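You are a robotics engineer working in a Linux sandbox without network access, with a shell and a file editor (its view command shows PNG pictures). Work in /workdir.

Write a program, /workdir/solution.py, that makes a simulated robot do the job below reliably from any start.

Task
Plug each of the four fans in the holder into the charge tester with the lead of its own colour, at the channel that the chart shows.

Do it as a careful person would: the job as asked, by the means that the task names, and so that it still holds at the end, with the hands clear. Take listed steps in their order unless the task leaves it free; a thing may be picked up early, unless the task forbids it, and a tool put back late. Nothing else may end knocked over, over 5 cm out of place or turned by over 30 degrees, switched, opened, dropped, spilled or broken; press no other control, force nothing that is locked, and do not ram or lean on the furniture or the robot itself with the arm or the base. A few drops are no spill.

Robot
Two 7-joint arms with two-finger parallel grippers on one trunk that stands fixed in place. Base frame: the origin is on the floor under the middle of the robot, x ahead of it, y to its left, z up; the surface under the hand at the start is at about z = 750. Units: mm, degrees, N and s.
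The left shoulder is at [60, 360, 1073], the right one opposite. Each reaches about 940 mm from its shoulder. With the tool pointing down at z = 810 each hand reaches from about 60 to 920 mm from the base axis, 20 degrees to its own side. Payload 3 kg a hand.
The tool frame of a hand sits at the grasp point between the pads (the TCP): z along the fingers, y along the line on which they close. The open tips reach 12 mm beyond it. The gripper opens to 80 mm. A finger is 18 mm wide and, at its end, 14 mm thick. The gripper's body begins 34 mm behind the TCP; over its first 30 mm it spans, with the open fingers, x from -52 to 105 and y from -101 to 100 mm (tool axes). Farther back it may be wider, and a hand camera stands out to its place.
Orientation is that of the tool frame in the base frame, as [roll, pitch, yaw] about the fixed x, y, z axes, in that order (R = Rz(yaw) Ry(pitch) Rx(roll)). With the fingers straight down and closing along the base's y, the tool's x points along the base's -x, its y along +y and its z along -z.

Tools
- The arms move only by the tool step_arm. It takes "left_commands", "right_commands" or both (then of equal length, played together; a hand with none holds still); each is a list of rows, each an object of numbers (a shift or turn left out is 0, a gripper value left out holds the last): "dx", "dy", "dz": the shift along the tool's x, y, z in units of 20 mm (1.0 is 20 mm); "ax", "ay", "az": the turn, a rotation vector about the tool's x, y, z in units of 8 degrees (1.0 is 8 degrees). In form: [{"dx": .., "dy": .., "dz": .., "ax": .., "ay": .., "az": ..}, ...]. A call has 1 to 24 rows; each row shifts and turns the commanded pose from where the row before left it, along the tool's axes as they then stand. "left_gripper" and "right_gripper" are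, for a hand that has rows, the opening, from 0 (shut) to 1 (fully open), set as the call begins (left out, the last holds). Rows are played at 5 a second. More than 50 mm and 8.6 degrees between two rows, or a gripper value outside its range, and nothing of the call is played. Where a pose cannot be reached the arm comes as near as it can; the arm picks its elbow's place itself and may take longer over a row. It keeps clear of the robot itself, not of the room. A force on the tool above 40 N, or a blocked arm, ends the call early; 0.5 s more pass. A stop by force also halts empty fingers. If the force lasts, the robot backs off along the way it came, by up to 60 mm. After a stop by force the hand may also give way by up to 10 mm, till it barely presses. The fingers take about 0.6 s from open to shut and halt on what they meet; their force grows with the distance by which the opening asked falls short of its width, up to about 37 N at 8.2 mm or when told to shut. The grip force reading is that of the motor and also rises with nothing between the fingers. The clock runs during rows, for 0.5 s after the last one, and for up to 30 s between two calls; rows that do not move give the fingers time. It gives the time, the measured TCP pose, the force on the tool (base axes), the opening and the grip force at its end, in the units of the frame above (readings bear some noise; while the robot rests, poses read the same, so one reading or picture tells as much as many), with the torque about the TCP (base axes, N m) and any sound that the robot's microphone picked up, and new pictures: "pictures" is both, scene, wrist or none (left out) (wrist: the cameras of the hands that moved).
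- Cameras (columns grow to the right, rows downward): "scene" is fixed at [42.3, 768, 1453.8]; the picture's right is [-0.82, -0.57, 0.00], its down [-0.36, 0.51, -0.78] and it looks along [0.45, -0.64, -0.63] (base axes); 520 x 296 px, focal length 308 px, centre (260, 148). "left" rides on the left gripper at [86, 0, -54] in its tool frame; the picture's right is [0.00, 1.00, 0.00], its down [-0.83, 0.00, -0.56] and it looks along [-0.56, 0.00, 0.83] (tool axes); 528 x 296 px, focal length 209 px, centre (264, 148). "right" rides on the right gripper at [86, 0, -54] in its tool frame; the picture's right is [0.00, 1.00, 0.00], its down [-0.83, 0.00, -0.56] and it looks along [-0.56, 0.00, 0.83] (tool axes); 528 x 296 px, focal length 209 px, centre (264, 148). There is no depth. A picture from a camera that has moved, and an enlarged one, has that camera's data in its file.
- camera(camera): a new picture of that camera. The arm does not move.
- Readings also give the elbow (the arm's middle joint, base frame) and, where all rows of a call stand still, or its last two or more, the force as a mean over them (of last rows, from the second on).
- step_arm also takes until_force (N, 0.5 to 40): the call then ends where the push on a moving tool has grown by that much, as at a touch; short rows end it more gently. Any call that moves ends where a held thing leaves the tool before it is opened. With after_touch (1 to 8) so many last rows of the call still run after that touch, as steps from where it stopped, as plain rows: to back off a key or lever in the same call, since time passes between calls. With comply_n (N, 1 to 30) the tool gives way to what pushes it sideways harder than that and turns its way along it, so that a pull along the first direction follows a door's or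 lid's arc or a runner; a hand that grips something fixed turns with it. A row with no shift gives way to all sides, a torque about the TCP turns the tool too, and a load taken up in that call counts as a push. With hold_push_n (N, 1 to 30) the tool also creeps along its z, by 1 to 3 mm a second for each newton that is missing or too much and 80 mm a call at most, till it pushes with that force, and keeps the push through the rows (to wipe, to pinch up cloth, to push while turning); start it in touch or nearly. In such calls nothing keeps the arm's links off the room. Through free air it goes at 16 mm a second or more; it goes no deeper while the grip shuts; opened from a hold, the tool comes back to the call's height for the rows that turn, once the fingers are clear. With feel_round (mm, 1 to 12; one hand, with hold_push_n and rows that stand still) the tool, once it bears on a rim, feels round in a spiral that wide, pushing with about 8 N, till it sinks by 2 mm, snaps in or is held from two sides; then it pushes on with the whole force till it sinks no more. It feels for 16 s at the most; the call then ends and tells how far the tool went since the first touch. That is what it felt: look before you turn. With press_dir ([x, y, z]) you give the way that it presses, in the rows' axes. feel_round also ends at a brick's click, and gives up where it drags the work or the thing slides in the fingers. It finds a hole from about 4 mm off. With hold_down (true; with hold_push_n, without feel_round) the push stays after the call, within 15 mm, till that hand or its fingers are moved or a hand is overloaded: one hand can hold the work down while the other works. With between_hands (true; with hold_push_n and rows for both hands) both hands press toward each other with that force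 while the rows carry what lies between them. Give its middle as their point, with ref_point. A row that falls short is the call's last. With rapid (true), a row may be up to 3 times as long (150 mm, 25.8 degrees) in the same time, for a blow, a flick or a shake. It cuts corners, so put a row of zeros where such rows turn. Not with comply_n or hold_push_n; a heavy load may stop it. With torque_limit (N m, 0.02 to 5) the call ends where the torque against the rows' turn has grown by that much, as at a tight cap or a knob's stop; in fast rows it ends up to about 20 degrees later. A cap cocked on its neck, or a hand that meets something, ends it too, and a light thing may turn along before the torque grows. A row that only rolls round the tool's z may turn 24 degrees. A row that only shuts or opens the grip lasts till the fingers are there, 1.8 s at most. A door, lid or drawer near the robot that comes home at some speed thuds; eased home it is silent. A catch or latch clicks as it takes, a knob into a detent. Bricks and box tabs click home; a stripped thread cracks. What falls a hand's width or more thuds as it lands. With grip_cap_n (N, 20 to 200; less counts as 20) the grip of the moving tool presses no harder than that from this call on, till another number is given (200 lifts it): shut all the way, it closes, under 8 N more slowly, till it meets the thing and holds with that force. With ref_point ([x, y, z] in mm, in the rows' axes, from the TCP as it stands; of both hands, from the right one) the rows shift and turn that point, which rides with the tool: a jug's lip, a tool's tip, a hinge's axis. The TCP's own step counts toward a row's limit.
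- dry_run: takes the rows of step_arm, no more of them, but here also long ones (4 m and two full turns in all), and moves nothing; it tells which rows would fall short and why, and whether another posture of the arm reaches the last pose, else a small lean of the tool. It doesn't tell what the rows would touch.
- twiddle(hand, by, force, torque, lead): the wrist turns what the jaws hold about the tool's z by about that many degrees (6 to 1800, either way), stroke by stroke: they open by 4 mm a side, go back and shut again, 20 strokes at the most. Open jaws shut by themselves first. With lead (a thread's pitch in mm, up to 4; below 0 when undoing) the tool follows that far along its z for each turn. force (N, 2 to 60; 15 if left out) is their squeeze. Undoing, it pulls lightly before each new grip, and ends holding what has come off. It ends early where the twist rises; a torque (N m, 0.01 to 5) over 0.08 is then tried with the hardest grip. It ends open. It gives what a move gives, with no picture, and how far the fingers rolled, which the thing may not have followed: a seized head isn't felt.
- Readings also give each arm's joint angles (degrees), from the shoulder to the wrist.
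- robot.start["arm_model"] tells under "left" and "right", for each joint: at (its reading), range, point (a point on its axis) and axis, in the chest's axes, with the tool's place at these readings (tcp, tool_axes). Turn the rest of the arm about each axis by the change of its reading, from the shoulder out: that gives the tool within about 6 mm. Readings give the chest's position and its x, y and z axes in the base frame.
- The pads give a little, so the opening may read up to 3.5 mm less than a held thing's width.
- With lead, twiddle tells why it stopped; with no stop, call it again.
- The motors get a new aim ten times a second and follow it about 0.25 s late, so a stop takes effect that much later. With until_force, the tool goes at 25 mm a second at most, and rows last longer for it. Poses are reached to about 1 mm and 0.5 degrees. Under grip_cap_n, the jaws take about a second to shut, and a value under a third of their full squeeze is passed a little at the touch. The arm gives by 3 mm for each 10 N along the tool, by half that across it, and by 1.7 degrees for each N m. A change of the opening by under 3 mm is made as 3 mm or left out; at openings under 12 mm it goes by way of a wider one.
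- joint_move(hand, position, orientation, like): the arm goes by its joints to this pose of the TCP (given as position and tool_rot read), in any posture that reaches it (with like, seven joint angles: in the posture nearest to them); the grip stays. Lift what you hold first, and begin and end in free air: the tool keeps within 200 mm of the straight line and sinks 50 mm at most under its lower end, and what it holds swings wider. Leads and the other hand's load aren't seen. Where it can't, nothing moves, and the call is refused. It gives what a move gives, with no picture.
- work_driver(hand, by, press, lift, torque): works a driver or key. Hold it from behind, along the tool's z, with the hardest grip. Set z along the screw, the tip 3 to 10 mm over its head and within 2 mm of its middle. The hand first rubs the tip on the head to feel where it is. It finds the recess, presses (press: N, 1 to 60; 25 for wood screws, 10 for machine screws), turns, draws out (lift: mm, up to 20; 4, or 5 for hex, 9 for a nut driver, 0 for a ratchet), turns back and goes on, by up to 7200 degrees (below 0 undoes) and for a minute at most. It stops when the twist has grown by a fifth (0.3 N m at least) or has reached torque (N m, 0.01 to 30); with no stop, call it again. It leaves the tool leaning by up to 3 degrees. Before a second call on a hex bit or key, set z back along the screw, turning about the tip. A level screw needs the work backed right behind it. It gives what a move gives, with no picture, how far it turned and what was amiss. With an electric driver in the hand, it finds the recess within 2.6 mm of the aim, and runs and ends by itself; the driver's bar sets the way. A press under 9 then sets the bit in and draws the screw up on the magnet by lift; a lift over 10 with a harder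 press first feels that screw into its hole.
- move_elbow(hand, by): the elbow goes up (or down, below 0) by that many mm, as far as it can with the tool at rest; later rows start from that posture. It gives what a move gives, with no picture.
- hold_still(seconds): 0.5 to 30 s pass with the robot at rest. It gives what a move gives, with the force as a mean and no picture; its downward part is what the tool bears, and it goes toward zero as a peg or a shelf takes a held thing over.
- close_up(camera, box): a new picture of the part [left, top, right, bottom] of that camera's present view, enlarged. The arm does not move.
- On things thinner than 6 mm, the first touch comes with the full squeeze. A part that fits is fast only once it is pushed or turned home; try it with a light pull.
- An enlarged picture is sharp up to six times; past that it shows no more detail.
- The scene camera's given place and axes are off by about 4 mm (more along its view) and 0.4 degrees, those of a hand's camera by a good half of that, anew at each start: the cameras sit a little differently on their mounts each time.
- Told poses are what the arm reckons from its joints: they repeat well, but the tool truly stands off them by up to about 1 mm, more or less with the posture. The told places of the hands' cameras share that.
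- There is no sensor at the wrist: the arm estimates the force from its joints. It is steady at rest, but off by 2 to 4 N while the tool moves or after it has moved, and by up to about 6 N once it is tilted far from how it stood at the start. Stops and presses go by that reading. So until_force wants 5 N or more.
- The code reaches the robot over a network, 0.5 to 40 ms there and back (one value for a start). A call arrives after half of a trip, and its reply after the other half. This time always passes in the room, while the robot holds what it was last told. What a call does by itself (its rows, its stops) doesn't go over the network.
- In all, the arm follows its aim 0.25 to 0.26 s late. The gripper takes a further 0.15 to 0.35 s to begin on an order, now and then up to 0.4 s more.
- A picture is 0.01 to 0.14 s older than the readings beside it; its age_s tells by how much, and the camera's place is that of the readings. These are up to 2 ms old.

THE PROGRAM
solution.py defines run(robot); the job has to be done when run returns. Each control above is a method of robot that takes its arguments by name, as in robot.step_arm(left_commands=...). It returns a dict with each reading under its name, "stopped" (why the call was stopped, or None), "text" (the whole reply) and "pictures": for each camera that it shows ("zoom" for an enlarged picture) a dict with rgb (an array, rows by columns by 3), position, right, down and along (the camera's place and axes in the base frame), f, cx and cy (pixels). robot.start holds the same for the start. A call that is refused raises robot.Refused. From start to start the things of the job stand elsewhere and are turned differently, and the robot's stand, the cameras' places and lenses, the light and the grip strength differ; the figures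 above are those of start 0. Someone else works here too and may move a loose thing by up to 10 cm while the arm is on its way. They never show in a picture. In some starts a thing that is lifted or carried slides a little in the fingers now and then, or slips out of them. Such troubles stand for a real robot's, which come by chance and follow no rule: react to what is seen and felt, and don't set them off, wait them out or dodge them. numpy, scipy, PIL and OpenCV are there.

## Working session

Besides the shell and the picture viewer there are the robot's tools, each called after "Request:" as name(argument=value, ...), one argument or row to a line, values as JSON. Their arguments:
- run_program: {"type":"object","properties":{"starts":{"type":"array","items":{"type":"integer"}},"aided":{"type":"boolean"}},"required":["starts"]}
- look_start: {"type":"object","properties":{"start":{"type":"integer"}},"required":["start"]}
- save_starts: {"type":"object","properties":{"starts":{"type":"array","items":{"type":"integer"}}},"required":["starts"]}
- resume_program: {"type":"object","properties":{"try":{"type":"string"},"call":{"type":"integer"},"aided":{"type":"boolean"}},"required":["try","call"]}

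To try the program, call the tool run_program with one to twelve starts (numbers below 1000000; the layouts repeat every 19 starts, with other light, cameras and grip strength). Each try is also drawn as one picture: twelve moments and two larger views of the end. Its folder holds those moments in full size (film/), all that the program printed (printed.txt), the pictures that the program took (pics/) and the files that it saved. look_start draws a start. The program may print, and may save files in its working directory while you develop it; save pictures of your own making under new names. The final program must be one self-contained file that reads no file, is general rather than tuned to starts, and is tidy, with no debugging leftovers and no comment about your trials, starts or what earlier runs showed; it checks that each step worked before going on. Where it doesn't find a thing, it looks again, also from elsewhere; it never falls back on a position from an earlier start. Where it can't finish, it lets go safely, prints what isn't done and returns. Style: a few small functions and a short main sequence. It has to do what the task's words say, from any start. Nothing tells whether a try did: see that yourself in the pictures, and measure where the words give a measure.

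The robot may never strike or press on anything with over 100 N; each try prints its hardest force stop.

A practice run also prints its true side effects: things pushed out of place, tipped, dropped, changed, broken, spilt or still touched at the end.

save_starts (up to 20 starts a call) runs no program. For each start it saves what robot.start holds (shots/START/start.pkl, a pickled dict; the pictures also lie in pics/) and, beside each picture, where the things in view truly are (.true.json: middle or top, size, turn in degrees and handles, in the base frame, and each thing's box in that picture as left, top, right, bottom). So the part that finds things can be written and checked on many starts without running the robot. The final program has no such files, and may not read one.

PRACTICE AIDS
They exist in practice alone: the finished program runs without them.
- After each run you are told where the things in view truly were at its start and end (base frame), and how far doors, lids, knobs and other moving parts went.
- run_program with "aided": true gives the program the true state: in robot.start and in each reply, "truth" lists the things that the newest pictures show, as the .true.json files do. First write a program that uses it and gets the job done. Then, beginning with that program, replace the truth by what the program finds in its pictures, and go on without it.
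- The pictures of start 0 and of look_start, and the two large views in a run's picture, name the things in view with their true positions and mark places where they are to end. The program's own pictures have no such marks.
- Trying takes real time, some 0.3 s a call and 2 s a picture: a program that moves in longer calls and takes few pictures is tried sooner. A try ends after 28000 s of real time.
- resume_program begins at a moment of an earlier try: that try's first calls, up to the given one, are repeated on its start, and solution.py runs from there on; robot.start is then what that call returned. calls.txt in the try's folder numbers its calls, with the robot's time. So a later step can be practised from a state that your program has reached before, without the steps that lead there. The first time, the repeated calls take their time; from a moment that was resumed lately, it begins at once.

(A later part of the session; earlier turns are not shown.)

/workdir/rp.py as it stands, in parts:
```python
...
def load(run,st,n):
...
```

```bash
cd /workdir; python3 - <<'EOF'
import pickle,cv2,numpy as np
P=pickle.load(open('runs/041_start3012/P.pkl','rb'))
ks=[k for k,p in P.items() if p['pose'][2]>980 and p['pose'][2]<1020 and p['f']<300]
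sel=[ks[i] for i in (0,2,3,4,5,6,7,8,9)]
ims=[]
for k in sel:
    im=np.ascontiguousarray(cv2.resize(P[k]['rgb'],(528,296))[::-1,::-1,::-1]);cv2.putText(im,k,(5,20),0,0.7,(0,255,255),2);ims.append(im)
    t=P[k]['truth']['wide black plug'];print(k,t['centre'],t['yaw'],t['tilt'],t['foot_top_z'])
cv2.imwrite('tmp/s.png',np.vstack([np.hstack(ims[i:i+3]) for i in range(0,9,3)]))
EOF
grep -A22 "^\[1[23][0-9] t=.*> lay" runs/041_start3012/log.txt | cut -c1-190 | head -24
```

```text
8r [494.0, -192.0, 758.0] -163.0 90 [750.0, 766.0]
31r [494.0, -192.0, 758.0] -162.0 90 [750.0, 766.0]
46r [456.0, -111.0, 758.0] -33.0 90 [750.0, 766.0]
62r [358.0, -82.0, 761.0] -90.0 97 [750.0, 772.0]
91r [318.0, -138.0, 758.0] 89.0 90 [750.0, 766.0]
118r [379.0, -282.0, 758.0] 176.0 90 [750.0, 766.0]
146r [363.0, -275.0, 758.0] -142.0 90 [750.0, 766.0]
174r [378.0, -274.0, 758.0] -137.0 90 [750.0, 766.0]
203r [361.0, -276.0, 758.0] -128.0 90 [750.0, 766.0]
[132 t=993] > lay (right, wide black, P([ 368. -268.  754.] -92), Grasp(pinch=False, turn=0, tilt=6)) 
[133 t=995]    . s r 5 [ 381.2 -273.5  801.6] [180.   6.  82.] w 8.4 F [0.  1.3 0.9] q [-67 -50 106 158  80  45  64]   
[134 t=996]    . s r 4 [ 368.8 -264.6  802.4] [-180.    6.   88.] w 8.4 F [0.9 1.2 1.3] q [-63 -49 105 160  80  44  61]   
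[134 t=996] > touch_down (right, [ 368.1 -264.8  762.9  -92.     6. ]) 
[135 t=997]    . s r 3 [ 368.  -264.7  797.8] [-180.    6.   88.] w 8.4 F [ 0.4 -0.1  1. ] q [-64 -49 107 160  81  44  60]   
[136 t=999]    . s r 7 [ 367.3 -264.8  772.9] [180.   6.  88.] w 8.4 F [ 1.2  3.  -0.3] q [-69 -51 114 158  87  42  57] {'until_force': 10}  
[137 t=1000]    . s r 3 [ 368.8 -264.4  773. ] [-180.    6.   88.] w 8.4 F [1.2 2.9 0.1] q [-69 -51 113 157  86  42  58]   
[138 t=1004]    . s r 18 [ 368.6 -264.1  763.2] [-180.    6.   88.] w 8.4 F [-0.7  2.4  0.8] q [-71 -52 116 156  89  42  56] {'until_force': 5} stopped in row 14 (right hand): the force on t
[139 t=1005]    . s r 3 [ 368.7 -264.1  764.5] [-180.    6.   88.] w 8.4 F [-0.1  2.   0.8] q [-71 -52 116 157  88  42  56]   
[139 t=1005] < touch_down True
[139 t=1005] > topple (right, wide, -1) 
[140 t=1008]    . s r 7 [ 368.7 -264.1  764.5] [-180.    6.   88.] w 42.3 F [-0.1  2.2  0.8] q [-71 -52 116 157  88  42  56] {'right_gripper': 0.525}  
[141 t=1009]    . s r 6 [ 352.5 -264.2  770.8] [180.   6.  88.] w 42.3 F [-0.6 -0.1  2.2] q [-66 -50 114 160  89  41  58] {'until_force': 10}  
[142 t=1013]    . s r 16 [ 341.7 -262.7  779.2] [-180.    6.   88.] w 42.3 F [-0.6  1.5  2.6] q [-63 -48 112 162  87  41  59] {'until_force': 10}  
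[142 t=1013] < topple None
[142 t=1013] < lay None
[143 t=1014]    . s r 5 [ 341.2 -263.1  869.6] [-180.    6.   88.] w 42.3 F [1.  1.2 1.2] q [-41 -50  82 167  65  51  71]   
[144 t=1017]    . j r 0 [ 430.1 -200.5 1001.3] [180. -28. 180.] w 42.3 F [0.7 0.2 0.5] q [-65 -25  79 130  28  86  -2] {'hand': 'right', 'position': [430.0, -200.0, 1001.5], 'orientation': [
[145 t=1018]    . s r 3 [ 430.1 -199.7 1001.5] [-180.  -28.  180.] w 0.0 F [0.2 0.  1.1] q [-65 -24  80 130  27  86  -2] {'right_gripper': 0.0}  
[146 t=1018]    pic 146r None
[147 t=1018]    pic 147r [104  30 424 210]
[147 t=1018]   find wide black at [ 365. -272.  754.] h -90 err [3.4 3.4] -38.0 z [750.0, 766.0] tilt 90
[148 t=1018] > pick (right, wide black, P([ 365. -272.  754.] -90), Grasp(pinch=False, turn=0, tilt=6)) 
```

View /workdir/tmp/s.png

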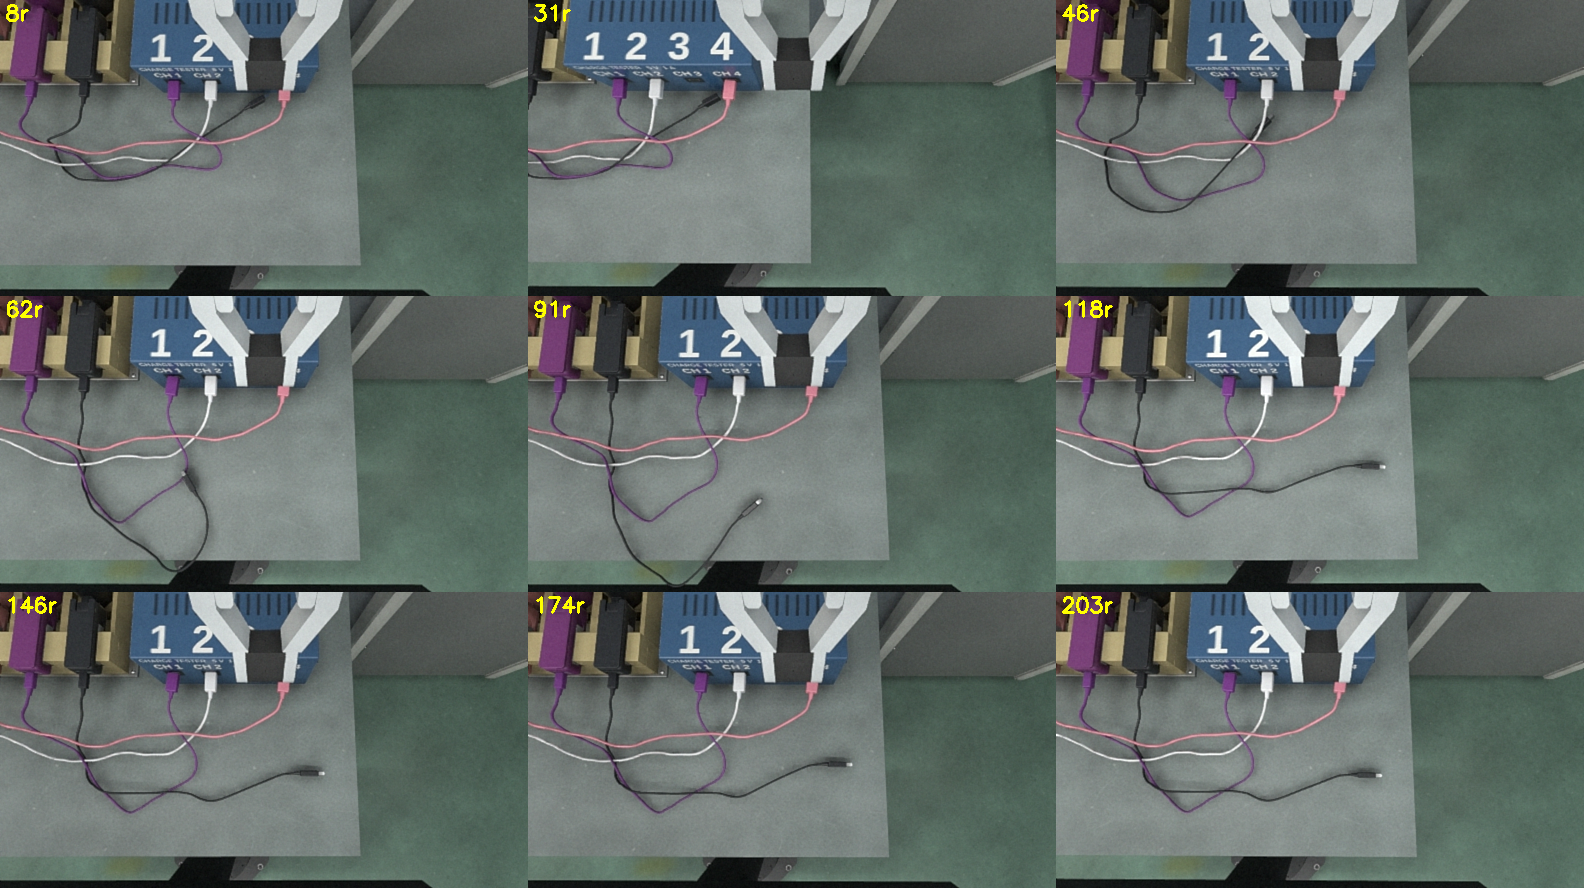

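```bash
cd /workdir && wc -l main.py main_v9.py solution.py && sed -n 1,330p main.py
```

```text
  1161 main.py
  1129 main_v9.py
  1280 solution.py
  3570 total
"""Plug each fan into the charge tester with the lead of its own colour, at the charted channel.

The left hand puts the small plugs into the fans, the right hand the wide plugs into the tester.
A plug is taken from the table by its sides and felt into its socket until it snaps. One that the
hand can't take that way is first laid on a free spot, pinched by its ends or drawn by its cable.
The table is surveyed anew before each move, and in the end each plug is felt for and pressed home.

Units are mm and degrees. A pose is [x, y, z, yaw, tilt]: at yaw 0 the fingers close along y with
the camera behind them, and a positive tilt points them away from the camera.
"""
from dataclasses import dataclass, field, replace
from functools import lru_cache, partial
from itertools import combinations, permutations, product

import cv2
import numpy as np
from scipy.spatial.transform import Rotation

TABLE = 750.0
SOCKET_HEIGHT = 46.5
LEAD_SPAN = 480.0
HOVER = 60.0
EDGE_SHIFT = 0.18    # for each degree of tilt: from the middle of a fingertip to its part nearest the table
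RIM = 24
UP = np.array([0, 0, 1.0, 0, 0])

# Brightness, redness and blueness of each colour, as log ratios to the bare table.
TONES = {'white': (0.28, 0.05, 0.02), 'pink': (0.16, 0.47, 0.11),
         'purple': (-0.11, 0.66, 0.73), 'black': (-0.42, 0.05, 0.04)}
DIGITS = {1: '...##. .####. ...##. ...##. ...##. ...##. ...##.',
          2: '.####. ##..## ....## ...##. .##... ##.... ######',
          3: '.####. ##..## ....## ..###. ....## ##..## .####.',
          4: '..###. .####. .#.##. ##.##. ###### ...##. ...##.'}


@dataclass(frozen=True)
class Kind:
    """The measures of one kind of plug and of the station with the four sockets for it."""
    name: str
    length: float
    width: float
    height: float
    tip: tuple        # length and width of the metal tip
    tilt: float       # lean of the hand that keeps it off the station
    port: tuple       # half width and half height of the dark patch that marks a socket
    pitch: float      # from socket to socket
    blocks: tuple     # the station's parts: how far behind the sockets they begin, half width, height

    def on_edge(self):
        return replace(self, width=self.height, height=self.width)


SMALL = Kind('small', 24, 11.5, 7.5, (6.5, 8.3), 0, (4.6, 1.6), 76, ((-3, 136, 63), (9, 168, 50)))
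WIDE = Kind('wide', 28, 16, 9, (9, 12), 6, (13.5, 8.5), 54, ((-3, 122, 89),))


@dataclass
class Place:
    """A point with a heading: the middle of a plug's body, the mouth of a socket."""
    point: np.ndarray
    heading: float

    def at(self, ahead=0.0, left=0.0, up=0.0):
        ahead, left, up = np.broadcast_arrays(ahead, left, up)
        return self.point + np.stack([ahead, left, up], -1) @ turned(self.heading).T

    def offsets(self, points):
        """How far ahead and to the left of this place some points are."""
        return np.moveaxis((points - self.point) @ turned(self.heading), -1, 0)[:2]


@dataclass(eq=False)
class End:
    """One end of a lead and the socket that it belongs in."""
    colour: str
    kind: Kind
    socket: Place
    far_socket: Place
    plugged: bool = False
    tries: int = 0    # to plug it in
    moves: int = 0    # to lay it elsewhere
    misses: list = field(default_factory=list)    # grasps that didn't get it
    decoys: list = field(default_factory=list)    # places where something else looked like it

    @property
    def inward(self):
        """The shift of a pose by 1 mm into the socket."""
        return np.r_[turned(self.socket.heading)[:, 0], 0, 0]

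    def unwound(self, heading):
        """A heading of the plug, counted from the way that it points when the lead lies straight."""
        straight = bearing(self.socket.point - self.far_socket.point)
        return round(straight + wrapped(heading - straight))


@dataclass
class Grasp:
    """A way to hold a plug: by its sides or pinched by its ends, the hand turned against it."""
    pinch: bool
    turn: float
    tilt: float


class Stuck(Exception):
    """The job can't go on."""


# ---------------------------------------------------------------- geometry

def turned(angle):
    """The rotation about the vertical."""
    cos, sin = np.cos(np.radians(angle)), np.sin(np.radians(angle))
    return np.array([[cos, -sin, 0], [sin, cos, 0], [0, 0, 1]])


def wrapped(angle):
    return (angle + 180) % 360 - 180


def bearing(way):
    return np.degrees(np.arctan2(way[1], way[0]))


def ramp(value, low, high):
    return np.clip((value - low) / (high - low), 0, 1)


def tool_axes(pose):
    cos, sin = np.cos(np.radians(pose[4])), np.sin(np.radians(pose[4]))
    return turned(pose[3]) @ np.array([[-cos, 0, sin], [0, 1, 0], [-sin, 0, -cos]])


def pose_at(place, ahead, up, tilt, left=0.0):
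    """A pose near a place, facing the way it heads."""
    return np.r_[place.at(ahead, left, up), place.heading, tilt]


def grid(middle, half_x, half_y, step):
    """Level points round a middle; rows run along x and columns along y."""
    x, y = np.meshgrid(np.arange(-half_x, half_x + step / 2, step),
                       np.arange(-half_y, half_y + step / 2, step), indexing='ij')
    return middle + np.stack([x, y, 0 * x], -1)


def distance_to_lines(point, start, ends):
    """How far a point is from the stretches between a start and each of some ends."""
    ways = ends - start
    share = np.clip(ways @ (point - start) / (np.square(ways).sum(-1) + 1), 0, 1)
    return np.linalg.norm(start + share[:, None] * ways - point, axis=-1)


def peak(score):
    return np.unravel_index(np.argmax(score), score.shape)


# ---------------------------------------------------------------- the hands

class Hand:
    """One arm with its gripper and camera."""

    def __init__(self, robot, side, sounds):
        self.robot, self.side, self.sounds = robot, side, sounds
        self.outward = 1 if side == 'left' else -1
        self.shoulder = np.array([60, 360 * self.outward, 1073.0])
        self.mount = np.array([85.6, 0, -53.7])
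        self.pose = np.zeros(5)
        self.read(robot.start)

    def listen(self, reply):
        """Notes the sounds of a plug going home or coming out."""
        heard = reply.get('text', '').partition('heard:')[2]
        self.sounds.update(sound for sound in ('snap', 'pop') if sound in heard)
        return reply

    def read(self, reply):
        self.reply = self.listen(reply)
        self.width = reply[self.side + '_grip_width']
        self.axes = Rotation.from_euler('xyz', reply[self.side + '_tool_rot'], degrees=True).as_matrix()
        yaw = np.degrees(np.arctan2(-self.axes[0, 1], self.axes[1, 1]))
        tilt = np.degrees(np.arctan2(-self.axes[2, 0], -self.axes[2, 2]))
        self.pose = np.r_[reply[self.side + '_position'], self.pose[3] + wrapped(yaw - self.pose[3]), tilt]

    def play(self, rows, opening=None, **options):
        """Plays rows; false if they were stopped."""
        if opening is not None:
            options[self.side + '_gripper'] = opening / 80
        for first in range(0, len(rows), 20):
            self.read(self.robot.step_arm(**{self.side + '_commands': rows[first:first + 20]}, **options))
            if self.reply['stopped']:
                if 'left the tool' in self.reply['stopped']:
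                    print(f'A plug slipped out of the {self.side} hand.')
                return False
        return True

    def rows(self, poses):
        """The rows that lead from here through some poses."""
        rows, point, axes = [], self.pose[:3], self.axes
        for pose in poses:
            shift = axes.T @ (pose[:3] - point) / 20
            point, before, axes = pose[:3], axes, tool_axes(pose)
            turn = Rotation.from_matrix(before.T @ axes).as_rotvec(degrees=True) / 8
            rows.append(dict(zip(('dx', 'dy', 'dz', 'ax', 'ay', 'az'), map(float, [*shift, *turn]))))
        return rows

    def move(self, goal, step=45.0, **options):
        """Goes straight to a pose and settles there; false if it didn't get there."""
        way = goal - self.pose
        count = int(max(np.linalg.norm(way[:3]) / step, np.linalg.norm(way[3:]) / 8)) + 1
        askew = Rotation.from_matrix(self.axes.T @ tool_axes(self.pose)).magnitude() > np.radians(0.5)
        rows = self.rows(np.linspace(self.pose, goal, count + 1)[0 if askew else 1:])
        if askew:
            rows[:1] = [{key: value / 5 for key, value in rows[0].items()}] * 5
        return self.play(rows + [{}] * 2, **options) and np.abs(goal - self.pose).max() < 6

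    def can_follow(self, poses):
        """Whether the arm, as it stands, can go straight from one pose to the next."""
        path = [pose for start, goal in zip([self.pose] + poses, poses) for pose in np.linspace(start, goal, 4)[1:]]
        reply = self.listen(self.robot.dry_run(**{self.side + '_commands': self.rows(path)}))
        return 'every row is in reach' in reply['text']

    def align(self, goal, **options):
        """Goes to a pose and takes out what it was missed by."""
        return self.move(goal, **options) and (np.abs(goal - self.pose).max() < 0.4 or self.move(goal))

    def swing(self, goal, lean=1):
        """Takes the empty hand to a high pose in a fresh posture. An elbow that leans gives the wrist most play."""
        if self.pose[2] < TABLE + 110:
            self.move(np.r_[self.pose[:2], TABLE + 120, self.pose[3:]])
        angles = Rotation.from_matrix(tool_axes(goal)).as_euler('xyz', degrees=True)
        posture = [-72 * lean, -30, 80 * lean, 130, 28 * lean, 87, 0]
        try:
            self.read(self.robot.joint_move(hand=self.side, position=goal[:3].tolist(), orientation=angles.tolist(),
                                            like=posture))
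            self.pose[3] = wrapped(self.pose[3])
        except self.robot.Refused:
            self.move(goal)

    def grip(self, opening):
        self.play([{}] * 7, opening)
        return self.width

    def empty(self):
        """Whether the shut fingers hold nothing, not even a cable."""
        return self.width < 0.2

    def reaches(self, pose):
        """Whether the arm gets to a pose with ease, without folding up or stretching out."""
        axis = tool_axes(pose)[:, 2]
        way = pose[:3] - 207 * axis - self.shoulder
        return 222 < np.hypot(way @ axis, np.linalg.norm(np.cross(way, axis)) - 88) < 700

    def look(self, box=None):
        """A picture of the whole view or of a part of it, from the calibrated place of the camera."""
        if box is None:
            picture = self.listen(self.robot.camera(camera=self.side))['pictures'][self.side]
        else:
            picture = self.listen(self.robot.close_up(camera=self.side, box=[int(v) for v in box]))['pictures']['zoom']
        return dict(picture, position=self.pose[:3] + self.axes @ self.mount, rgb=picture['rgb'].astype(np.float32))

    def look_at(self, point, zoom):
        x, y, z = self.axes.T @ (point - self.pose[:3]) - self.mount
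        depth = 0.827 * z - 0.562 * x
        middle = np.array([264, 148]) + 209 * np.array([y, -0.827 * x - 0.562 * z]) / depth
        half = np.array([264, 148]) / zoom
        middle = np.clip(middle, half, np.array([528, 296]) - half)
        return self.look([*(middle - half), *(middle + half)])

    def calibrate(self):
        """Finds where the camera sits from how it sees the dark pads of the shut fingers, which end in a step."""
        self.grip(0)
        y, z = np.arange(-16, 16, 0.05), np.arange(12, -18, -0.05)
        face = np.stack(np.broadcast_arrays(9.0, y, z[:, None]), -1)
        grey = sample(self.look([198, 196, 330, 270]), self.pose[:3] + face @ self.axes.T).mean(-1)
        across, middle = np.median(grey[120:260], 0), len(y) // 2
        bright = grey > (across[middle] + np.percentile(across, 85)) / 2
        left, right = y[middle - bright[:, middle::-1].argmax(1)], y[middle + bright[:, middle:].argmax(1)]
        for pads in blobs(abs(right - left - 17)[:, None] < 1.9)[:1]:
            rows = np.flatnonzero(pads)
            left, right = np.median(left[rows[-160:]]), np.median(right[rows[-160:]])
            seen = np.array([9, (left + right) / 2, z[rows[-1]]])
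            self.mount = np.array([9, 0, -4.85]) - (seen - self.mount) * 16.6 / (right - left)

    def stow(self):
        """Takes the hand up and out of the other one's way."""
        self.swing(np.array([480, 480 * self.outward, 1100, 0, 0]), lean=0)


# ---------------------------------------------------------------- pictures

def project(picture, points):
    way = points - picture['position']
    scale = picture['f'] / np.maximum(way @ picture['along'], 1)
    return picture['cx'] + scale * (way @ picture['right']) - 0.5, picture['cy'] + scale * (way @ picture['down']) - 0.5


def sample(picture, points):
    """The colours in which a picture shows a two-dimensional array of points."""
    u, v = project(picture, points)
    return cv2.remap(picture['rgb'], u.astype(np.float32), v.astype(np.float32), cv2.INTER_LINEAR,
                     borderMode=cv2.BORDER_REPLICATE)


def shows(picture, points):
    u, v = project(picture, points)
    rows, columns = picture['rgb'].shape[:2]
    return (u >= 0) & (u <= columns - 1) & (v >= 0) & (v <= rows - 1)


def middling(rgb):
    return np.median(rgb.reshape(-1, 3), 0)


def tone(rgb, reference):
    red, green, blue = np.moveaxis(np.log((rgb + 4) / (reference + 4)), -1, 0)
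    return np.stack([(red + green + blue) / 6, red - green, blue - green], -1)


def strengths(tones):
    """For each colour, how strongly (about 1 in full) each of some tones is of that colour."""
    known = np.array(list(TONES.values()))
    sizes = np.linalg.norm(known, axis=1)
    parts = tones @ (known.T / sizes)
    kept = (parts >= parts.max(-1, keepdims=True)) & (parts > 0.8 * np.linalg.norm(tones, axis=-1, keepdims=True))
    return dict(zip(TONES, np.moveaxis(kept * parts / sizes, -1, 0).astype(np.float32)))


def name_colours(tones, colours):
    """The order of some colours that fits some tones best."""
    return min(permutations(colours), key=lambda order: np.square(tones - [TONES[c] for c in order]).sum())
```

```bash
cd /workdir && sed -n 330,720p main.py
```

```text
def unclipped(rgb, table):
    """Gives overexposed colours back what they lost. White is far brighter than the table in green, pink isn't."""
    ratios, clipped = rgb / (table + 1), rgb > 248
    green = np.where(clipped[..., 1], np.maximum(ratios.max(-1), 1.5), ratios[..., 1])
    red = np.where(green < 1.33, 1.55 * green, green)
    return np.maximum(rgb, clipped * table * np.dstack([red, green, green]))


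def table_tones(rgb, shown, blur):
    """The tones of a top view against the bare table nearby, which takes out light and shade."""
    def smooth(image):
        small = cv2.resize(image, None, fx=0.25, fy=0.25, interpolation=cv2.INTER_AREA)
        return cv2.resize(cv2.GaussianBlur(small, (0, 0), blur / 4), image.shape[1::-1])

    rows, columns = (slice(size // 4, 3 * size // 4) for size in shown.shape)
    table = middling(rgb[rows, columns])
    grey = shown & (np.linalg.norm(tone(rgb, table)[..., 1:], axis=-1) < 0.11)
    for limit in (0.4, 0.3, 0.15):
        bare = grey & (np.linalg.norm(tone(rgb, table) * (2, 3, 3), axis=-1) < limit)
        total = smooth(np.dstack([rgb * bare[..., None], bare]).astype(np.float32))
        table = (total[..., :3] + 0.01 * table) / (total[..., 3:] + 0.01)
    return tone(unclipped(rgb, table), table)


def opened(mask, rows, columns):
    return cv2.morphologyEx(mask.astype(np.uint8), cv2.MORPH_OPEN, np.ones((rows, columns), np.uint8))


def grown(mask, size):
    return cv2.dilate(mask.astype(np.uint8), np.ones((size, size), np.uint8)) > 0


def match(image, pattern):
    return cv2.matchTemplate(image, pattern, cv2.TM_CCORR)


def blobs(mask):
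    """The connected parts of a mask, the largest first."""
    _, labels, stats, _ = cv2.connectedComponentsWithStats(mask.astype(np.uint8))
    return [labels == 1 + i for i in np.argsort(-stats[1:, cv2.CC_STAT_AREA])[:12]]


class TopView:
    """A level patch of the scene as seen in pictures from one place; later pictures count first."""

    def __init__(self, pictures, middle, half_x, half_y, step):
        self.points, self.step, self.camera = grid(middle, half_x, half_y, step), step, pictures[0]['position']
        tones = np.zeros(self.points.shape)
        self.shown = np.zeros(self.points.shape[:2], bool)
        for picture in pictures:
            shown = shows(picture, self.points)
            if shown.any():
                tones[shown] = table_tones(sample(picture, self.points), shown, 14 / step)[shown]
                self.shown |= shown
        self.strengths = strengths(tones)
        sheen = cv2.getStructuringElement(cv2.MORPH_ELLIPSE, (round(5 / step) * 2 + 1,) * 2)
        self.strengths['black'] += cv2.morphologyEx(self.strengths['black'], cv2.MORPH_BLACKHAT, sheen) / 2
        self.shares = {colour: ramp(image, 0.33, 0.68) for colour, image in self.strengths.items()}
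        self.leads = sum(self.shares.values())
        thick = np.ones((round(7 / step),) * 2, np.uint8)
        self.cables = {name: cv2.morphologyEx(share, cv2.MORPH_TOPHAT, thick) for name, share in self.shares.items()}
        self.covered = np.linalg.norm(tones, axis=-1) > 0.13
        self.slopes = np.gradient(cv2.GaussianBlur(tones * (3, 1, 1), (0, 0), 0.7), step, axis=(0, 1))

    def value(self, image, points):
        """What an image of this view holds at some points."""
        row, column = np.moveaxis((np.atleast_2d(points) - self.points[0, 0])[..., :2] / self.step, -1, 0)
        return cv2.remap(np.asarray(image, np.float32), np.atleast_2d(column).astype(np.float32),
                         np.atleast_2d(row).astype(np.float32), cv2.INTER_LINEAR)

    def others(self, colour):
        """How surely a lead of another colour lies at each point."""
        return self.leads - self.shares[colour]

    def cables_over(self, colour):
        """Where a thin cable of another colour may hide this one."""
        return sum(cable for name, cable in self.cables.items() if name != colour)


# ---------------------------------------------------------------- the stations and the chart

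def spot_station(hand, kind):
    """Roughly the middle of the front of the blue tester, or of the purple fan, or None."""
    points = grid(np.array([650, hand.pose[1], TABLE + kind.blocks[0][2]]), 330, 400, 2)
    picture = hand.look()
    tones = tone(cv2.GaussianBlur(sample(picture, points), (0, 0), 2), middling(picture['rgb']))
    mask = (tones[..., 1] < -0.15) & (tones[..., 2] > 0.15) if kind is WIDE else strengths(tones)['purple'] > 0.4
    for part in blobs(opened(mask & shows(picture, points), 10, 10))[:1]:
        return np.array([points[part][:, 0].min() + 15, points[part][:, 1].mean(), TABLE + SOCKET_HEIGHT])
    return None


def socket_score(picture, points, heading, kind, gap):
    """How much darker the inside of a socket's outline would be than its outside, at each point."""
    def level(left, up):
        offsets = Place(np.zeros(3), heading).at(0, left, up)
        return np.mean([np.log(sample(picture, points + offset)[..., 2] + 4) for offset in offsets], 0)

    (width, height), along = kind.port, np.linspace(-0.8, 0.8, 5)
    steps = []
    for sign in (-1, 1):
        steps.append(level(sign * (width + gap), height * along) - level(sign * (width - gap), height * along))
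        steps.append(level(width * along, sign * (height + gap)) - level(width * along, sign * (height - gap)))
    return (np.mean(steps, 0) + np.min(steps, 0)) / 2


def find_row(picture, middle, kind):
    """The four evenly spaced sockets near a point, from left to right."""
    points = grid(middle, 90, 240, 1)
    score = cv2.dilate(np.maximum(socket_score(picture, points, 0, kind, 1.4), 0), np.ones((3, 3)))
    lefts, best = kind.pitch * np.array([1.5, 0.5, -0.5, -1.5]), None
    for heading in np.arange(-30, 31):
        shifts = np.round(Place(np.zeros(3), heading).at(0, lefts)[:, :2]).astype(int)
        total = sum(np.sqrt(np.roll(score, -shift, (0, 1))) for shift in shifts)[45:-45]
        if best is None or total.max() > best[0]:
            best = total.max(), Place(points[45:-45][peak(total)], heading)
    return [Place(point, best[1].heading) for point in best[1].at(0, lefts)]


def measure_socket(hand, socket, kind):
    """Puts a socket's place right by a close look at it; false if it isn't there."""
    hand.align(pose_at(socket, -30, 60, 0))
    points = grid(socket.point, 8, 8, 0.2)
    score = socket_score(hand.look_at(socket.point, 4), points, socket.heading, kind, 0.5)
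    if score.max() > 0.15:
        socket.point = points[score > 0.9 * score.max()].mean(0)
    return score.max() > 0.15


def measure_row(hand, row, kind):
    """The sockets of a row as measured from close by, or None. A row that misses one is tried shifted, too."""
    for shift in (0, -kind.pitch, kind.pitch):
        sockets = [Place(socket.at(0, shift), socket.heading) for socket in row]
        if all(measure_socket(hand, socket, kind) for socket in sockets):
            across = sockets[0].point - sockets[-1].point
            return [Place(socket.point, bearing(across) - 90) for socket in sockets]
    return None


def find_sockets(hand, kind):
    """The sockets of a station from left to right, and the tones of what is above them."""
    for x, y in ((480, 0), (560, 0), (480, 200), (480, -200), (420, 0)):
        hand.move(np.array([x, y + 115 + 215 * hand.outward, 1200, 0, 0]), opening=80)
        middle = spot_station(hand, kind)
        if middle is None:
            continue
        hand.swing(np.r_[middle + (-45, 0, 105), 0, 10])
        picture = hand.look_at(middle, 1.3)
        if sockets := measure_row(hand, find_row(picture, middle, kind), kind):
            table = middling(sample(picture, grid(np.r_[middle[0] - 60, middle[1], TABLE], 30, 100, 2)))
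            tops = [middling(sample(picture, grid(socket.at(15, 0, 16), 6, 8, 1))) for socket in sockets]
            return sockets, tone(unclipped(np.array([tops]), table)[0], table)
    raise Stuck(f'the sockets for the {kind.name} plugs were not found')


def digit_scores(ink):
    """How like each digit the last character in a patch of ink is."""
    glyphs = [glyph for glyph in blobs(ink) if glyph.any(1).sum() > 0.4 * len(ink) and glyph.sum() > 3 * len(ink) / 2]
    if len(glyphs) < 2:
        return None
    rows, columns = np.nonzero(max(glyphs, key=lambda glyph: np.nonzero(glyph)[1].mean()))
    half, middle = 0.26 * np.ptp(rows), (columns.min() + columns.max()) / 2
    patch = ink[rows.min():rows.max() + 1, max(round(middle - half), 0):round(middle + half) + 1]
    seen = cv2.resize(patch.astype(np.float32), (6, 7), interpolation=cv2.INTER_AREA).ravel()
    return {digit: np.corrcoef(seen, [c == '#' for c in art.replace(' ', '')])[0, 1] for digit, art in DIGITS.items()}


def chart_bars(rgb, paper):
    """The three long coloured bars of the chart, or None."""
    red, green, _ = np.moveaxis(rgb / (paper + 1), -1, 0)
    bars = blobs(opened((green < 0.7) | (red - green > 0.05), 5, 60))
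    bars = [bar for bar in bars if bar.any(0).sum() > max(160, 6 * bar.any(1).sum())]
    bars = [bar for bar in bars if paper[bar].mean() > 0.8 * np.percentile(paper, 80)]
    for three in combinations(bars, 3):
        columns = np.array([np.flatnonzero(bar.any(0))[[0, -1]] for bar in three])
        if np.ptp(columns, axis=0).max() < 0.15 * np.ptp(columns):
            return three
    return None


def read_chart(picture):
    """The channel of each colour: the number at the end of its bar. White gets the one left over."""
    rgb = cv2.resize(picture['rgb'][::-1, ::-1], None, fx=2, fy=2)
    paper = cv2.morphologyEx(rgb, cv2.MORPH_CLOSE, np.ones((35, 35), np.uint8))
    bars, darkness, scores = chart_bars(rgb, paper), 1 - rgb[..., 1] / (paper[..., 1] + 1), []
    for bar in bars or []:
        length, right = bar.any(0).sum(), np.flatnonzero(bar.any(0))[-1]
        row = np.nonzero(bar[:, right - 20:])[0].mean()
        top, bottom = max(int(row - 0.16 * length), 0), int(row + 0.06 * length)
        patch = darkness[top:bottom, right + 4:right + int(0.42 * length)]
        scores.append(digit_scores(patch > 0.55 * patch.max()) if patch.size else None)
    if not bars or None in scores:
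        return None
    tones = np.array([tone(middling(rgb[bar]), middling(paper[bar])) for bar in bars]) + TONES['white']
    colours = name_colours(tones, ('pink', 'purple', 'black')) + ('white',)
    channels = max(permutations(DIGITS), key=lambda order: sum(score[d] for score, d in zip(scores, order)))
    if all(score[d] == max(score.values()) > 0.4 for score, d in zip(scores, channels)):
        return dict(zip(colours, channels))
    return None


def find_chart(hand, socket):
    """Looks for the chart behind the tester until it reads clearly."""
    for left, up, zoom in ((-20, 290, 1.6), (40, 320, 1.4), (-120, 320, 1.4), (160, 320, 1.4), (0, 380, 1.2)):
        hand.move(pose_at(socket, 20, up, 30, left))
        channels = read_chart(hand.look_at(socket.at(305, left, 95), zoom))
        if channels:
            return channels
    raise Stuck('the chart could not be read')


# ---------------------------------------------------------------- plugs on the table

@lru_cache(maxsize=None)
def plug_pattern(kind, heading, lean, step):
    """Weights that sum a colour's share to about 1 on a plug of it and to little anywhere else."""
    points = grid(np.zeros(3), RIM, RIM, step)
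    levels = [Place(up * np.r_[lean, 0], heading).offsets(points) for up in (-1, 0, 1)]

    def outside(back, front, width):
        return np.min([np.maximum(np.maximum(back - ahead, ahead - front), abs(left) - width / 2)
                       for ahead, left in levels], 0)

    half = kind.length / 2
    body = outside(-half, half, kind.width)
    inside = ramp(body, 0, -1)
    band = ramp(body, 0, 1) * ramp(body, 4, 3) * (outside(-40, 0, 7) > 0) * (outside(0, 40, kind.tip[1]) > 0.5)
    return (inside / inside.sum() - band / band.sum()).astype(np.float32)


def body_scores(view, colour, kind, points, headings, lean=(0, 0)):
    """How well a plug's body fits at each heading and each point of a grid, but for the grid's rim.

    Dark colours are tried at several levels, since sheen can make a plug as light as the shadow beside it.
    """
    strength, hidden = view.value(view.strengths[colour], points), view.value(view.cables_over(colour), points)
    levels = (0.24, 0.36, 0.55) if colour in ('black', 'purple') else (0.45,)
    levels = [ramp(strength, 0.8 * level, 1.25 * level) for level in levels]
    scores = []
    for heading in headings:
        pattern = plug_pattern(kind, heading, lean, round(points[1, 0, 0] - points[0, 0, 0], 1))
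        seen = np.max([match(level, pattern) for level in levels], 0)
        scores.append(seen * (1 + np.minimum(match(hidden, np.maximum(pattern, 0)), 0.3)))
    return np.array(scores)


@lru_cache(maxsize=None)
def outline_patterns(kind, heading, lean, step):
    """Weights along the edges of a plug's top and tip: those that run across it, and those that run along it."""
    def line(across, along, length):
        return ramp(abs(across), 1, 0.2) * (abs(along) < length / 2)

    points, half, (tip, tip_width) = grid(np.zeros(3), RIM, RIM, step), kind.length / 2, kind.tip
    ahead, left = Place(np.zeros(3), heading).offsets(points)
    tip_ahead, tip_left = Place(-0.8 * np.r_[lean, 0], heading).offsets(points)
    ends = line(ahead - half, left, kind.width - 2) + line(tip_ahead - half - tip, tip_left, tip_width)
    sides = (line(abs(left) - kind.width / 2, ahead, kind.length)
             + line(abs(tip_left) - tip_width / 2, tip_ahead - half - tip / 2, tip))
    return [(pattern / pattern.sum()).astype(np.float32) for pattern in (ends, sides)]


def outline_scores(view, kind, points, headings, lean):
    """How well a plug's outline lies on sharp edges, which soft shadows and sheen don't have."""
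    tops = points + 1.3 * np.r_[lean, 0]
    slopes, scores = np.stack([view.value(slope, tops) for slope in view.slopes], -1), []
    for heading in headings:
        edges = ramp(np.linalg.norm(slopes @ turned(heading)[:2, :2], axis=-2), 0.02, 0.1).astype(np.float32)
        patterns = outline_patterns(kind, heading, lean, view.step)
        scores.append(np.mean([match(edges[..., i], patterns[i]) for i in (0, 1)], 0))
    return np.array(scores)


def cable_score(view, colour, kind, plug):
    """Near 1 where a cable leaves at the back of a plug and none goes on from its tip."""
    radius, angle = np.mgrid[4:24:2, -0.7:0.7:0.04]
    along, across = kind.length / 2 + radius * np.cos(angle), radius * np.sin(angle)
    behind, ahead = (ramp(view.value(view.strengths[colour], plug.at(way, across)).max(1), 0.2, 0.55).mean()
                     for way in (-along, along + kind.tip[0]))
    return behind - ahead


def foreign_score(view, colour, kind, plug):
    """Near 1 where a plug's body is mostly of other colours, more than cables across it would make it."""
    along, across = np.mgrid[-0.45:0.46:0.05, -0.4:0.41:0.1]
    body = plug.at(along * kind.length, across * kind.width)
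    return ramp(view.value(view.others(colour), body).mean(), 0.3, 0.8)


def fit_plug(view, colour, kind, plug, turns, reach):
    """The score and place of the plug that fits a view best, near a guess."""
    near = np.r_[plug.point[:2], view.points[0, 0, 2]]
    lean = tuple(np.round((kind.height / 2 - 1) * (near - view.camera)[:2] / (view.camera - near)[2]))
    headings = plug.heading + turns
    points = grid(near, RIM + reach, RIM + reach, view.step)
    scores = (0.35 * body_scores(view, colour, kind, points, headings, lean)
              + 0.5 * outline_scores(view, kind, points, headings, lean))
    best, row, column = peak(scores)
    plug = Place(grid(near, reach, reach, view.step)[row, column], headings[best])
    score = scores.max() + 0.15 * cable_score(view, colour, kind, plug) - 0.35 * foreign_score(view, colour, kind, plug)
    return score, plug


def fit_either_way(view, end, plug, turns, reach):
    """The best fit of an end's plug, lying flat or, as is less likely, standing on its edge."""
    flat, upright = (fit_plug(view, end.colour, kind, plug, turns, reach) for kind in (end.kind, end.kind.on_edge()))
    return flat if flat[0] > upright[0] - 0.1 else (upright[0] - 0.1, upright[1])


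def plug_guesses(view, end, allowed):
    """The few places in the allowed part of a view that look most like the plug of an end."""
    headings, points = np.arange(0, 180, 15), view.points[::2, ::2]
    scores = body_scores(view, end.colour, end.kind, points, headings)
    points = points[RIM // 2:-RIM // 2, RIM // 2:-RIM // 2]
    best, guesses = scores.max(0) * view.value(allowed, points), []
    for row, column in np.argwhere((best > 0.35) & (best == cv2.dilate(best, np.ones((9, 9))))):
        for turn in (0, 180):
            guess = Place(points[row, column], end.unwound(headings[scores[:, row, column].argmax()] + turn))
            if all(np.linalg.norm(guess.point - decoy) > 12 for decoy in end.decoys):
                guesses.append((0.7 * best[row, column] + 0.3 * cable_score(view, end.colour, end.kind, guess), guess))
    return [guess for score, guess in sorted(guesses, key=lambda guess: -guess[0])[:6] if score > 0.35]


def find_plug(view, end, allowed, ends):
    """Where the plug of an end lies, or None. The lead's other plug, while loose, fits the other kind better."""
    other = next(other for other in ends if other.socket is end.far_socket)
    fits, turns = [], np.arange(-12, 13, 4)
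    for guess in plug_guesses(view, end, allowed):
        score, plug = fit_either_way(view, end, guess, turns, 15)
        if not other.plugged:
            score -= 3 * max(fit_plug(view, end.colour, other.kind, guess, turns, 15)[0] - score - 0.08, 0)
        beyond = (90, 50) if other.plugged else (280, 160)
        fits.append((score - 0.25 * ramp(np.linalg.norm(plug.point - end.far_socket.point), *beyond), plug))
    score, plug = max(fits, key=lambda fit: fit[0], default=(0, None))
    return plug if score > 0.62 else None


def cable_places(view, colour, allowed):
    """Places all along the fairly straight stretches of a cable, each with the way that it runs there."""
    cable = cv2.GaussianBlur(view.cables[colour], (0, 0), 1.5)
    x, y = np.gradient(cable)
    cos, sin, total = (cv2.GaussianBlur(image, (0, 0), 6) for image in (x * x - y * y, 2 * x * y, x * x + y * y))
    found = allowed & (cable > 0.55) & (np.hypot(cos, sin) > 0.75 * total)
    headings = np.degrees(np.arctan2(sin, cos)) / 2 + 90
    return [Place(point, heading) for point, heading in zip(view.points[found][::13], headings[found][::13])]


# ---------------------------------------------------------------- choosing a grasp

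def opening_for(kind, grasp):
    return kind.length + kind.tip[0] + 12 if grasp.pinch else kind.width + 8


def standing(tips, yaw, tilt):
    """The pose at which the fingertips stand on the table at a point."""
    pose = np.array([0, 0, 0, yaw, tilt], float)
    axes = tool_axes(pose)
    pose[:3] = np.r_[tips[:2], TABLE + 9 * abs(axes[2, 0])] - 12 * axes[:, 2]
    return pose


def grasp_pose(plug, kind, grasp):
    """The pose at which the fingertips stand on the table beside a plug."""
    yaw = plug.heading + grasp.turn
    if not grasp.pinch:
        return standing(plug.at(-0.07 * kind.length), yaw, grasp.tilt)
    middle = Place(plug.at(kind.tip[0] / 2), yaw)
    return standing(middle.at(np.sign(grasp.tilt) * (4 - abs(grasp.tilt) / 7.5)), yaw, grasp.tilt)


def home_pose(end, grasp):
    """The pose at which a plug that was taken from the table is right in its socket."""
    home = Place(end.socket.at(-end.kind.length / 2), end.socket.heading)
    return grasp_pose(home, end.kind, grasp) + (SOCKET_HEIGHT - end.kind.height / 2) * UP


@lru_cache(maxsize=None)
def underside(opening):
    """Points on the underside of the hand, in the tool's axes."""
    def sheet(x, y, z):
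        return [(a, b, z) for a in np.linspace(*x, 5) for b in np.linspace(*y, int(np.ptp(y) / 8) + 2)]

    half = opening / 2
    fingers = [sheet((-9, 9), (side * half, side * (half + thick)), z)
               for side in (-1, 1) for thick, z in ((14, 12), (16, -6), (21, -15), (26, -25))]
    body = sheet((-18, 18), (-100, 100), -35) + sheet((-30, 30), (-100, 100), -70)
    wrist = [sheet((-54, -18), (-17, 17), z) for z in range(-45, -120, -10)]
    camera = sheet((18, 100), (-45, 45), -49)
    return np.array(sum(fingers + wrist, body + camera))
```

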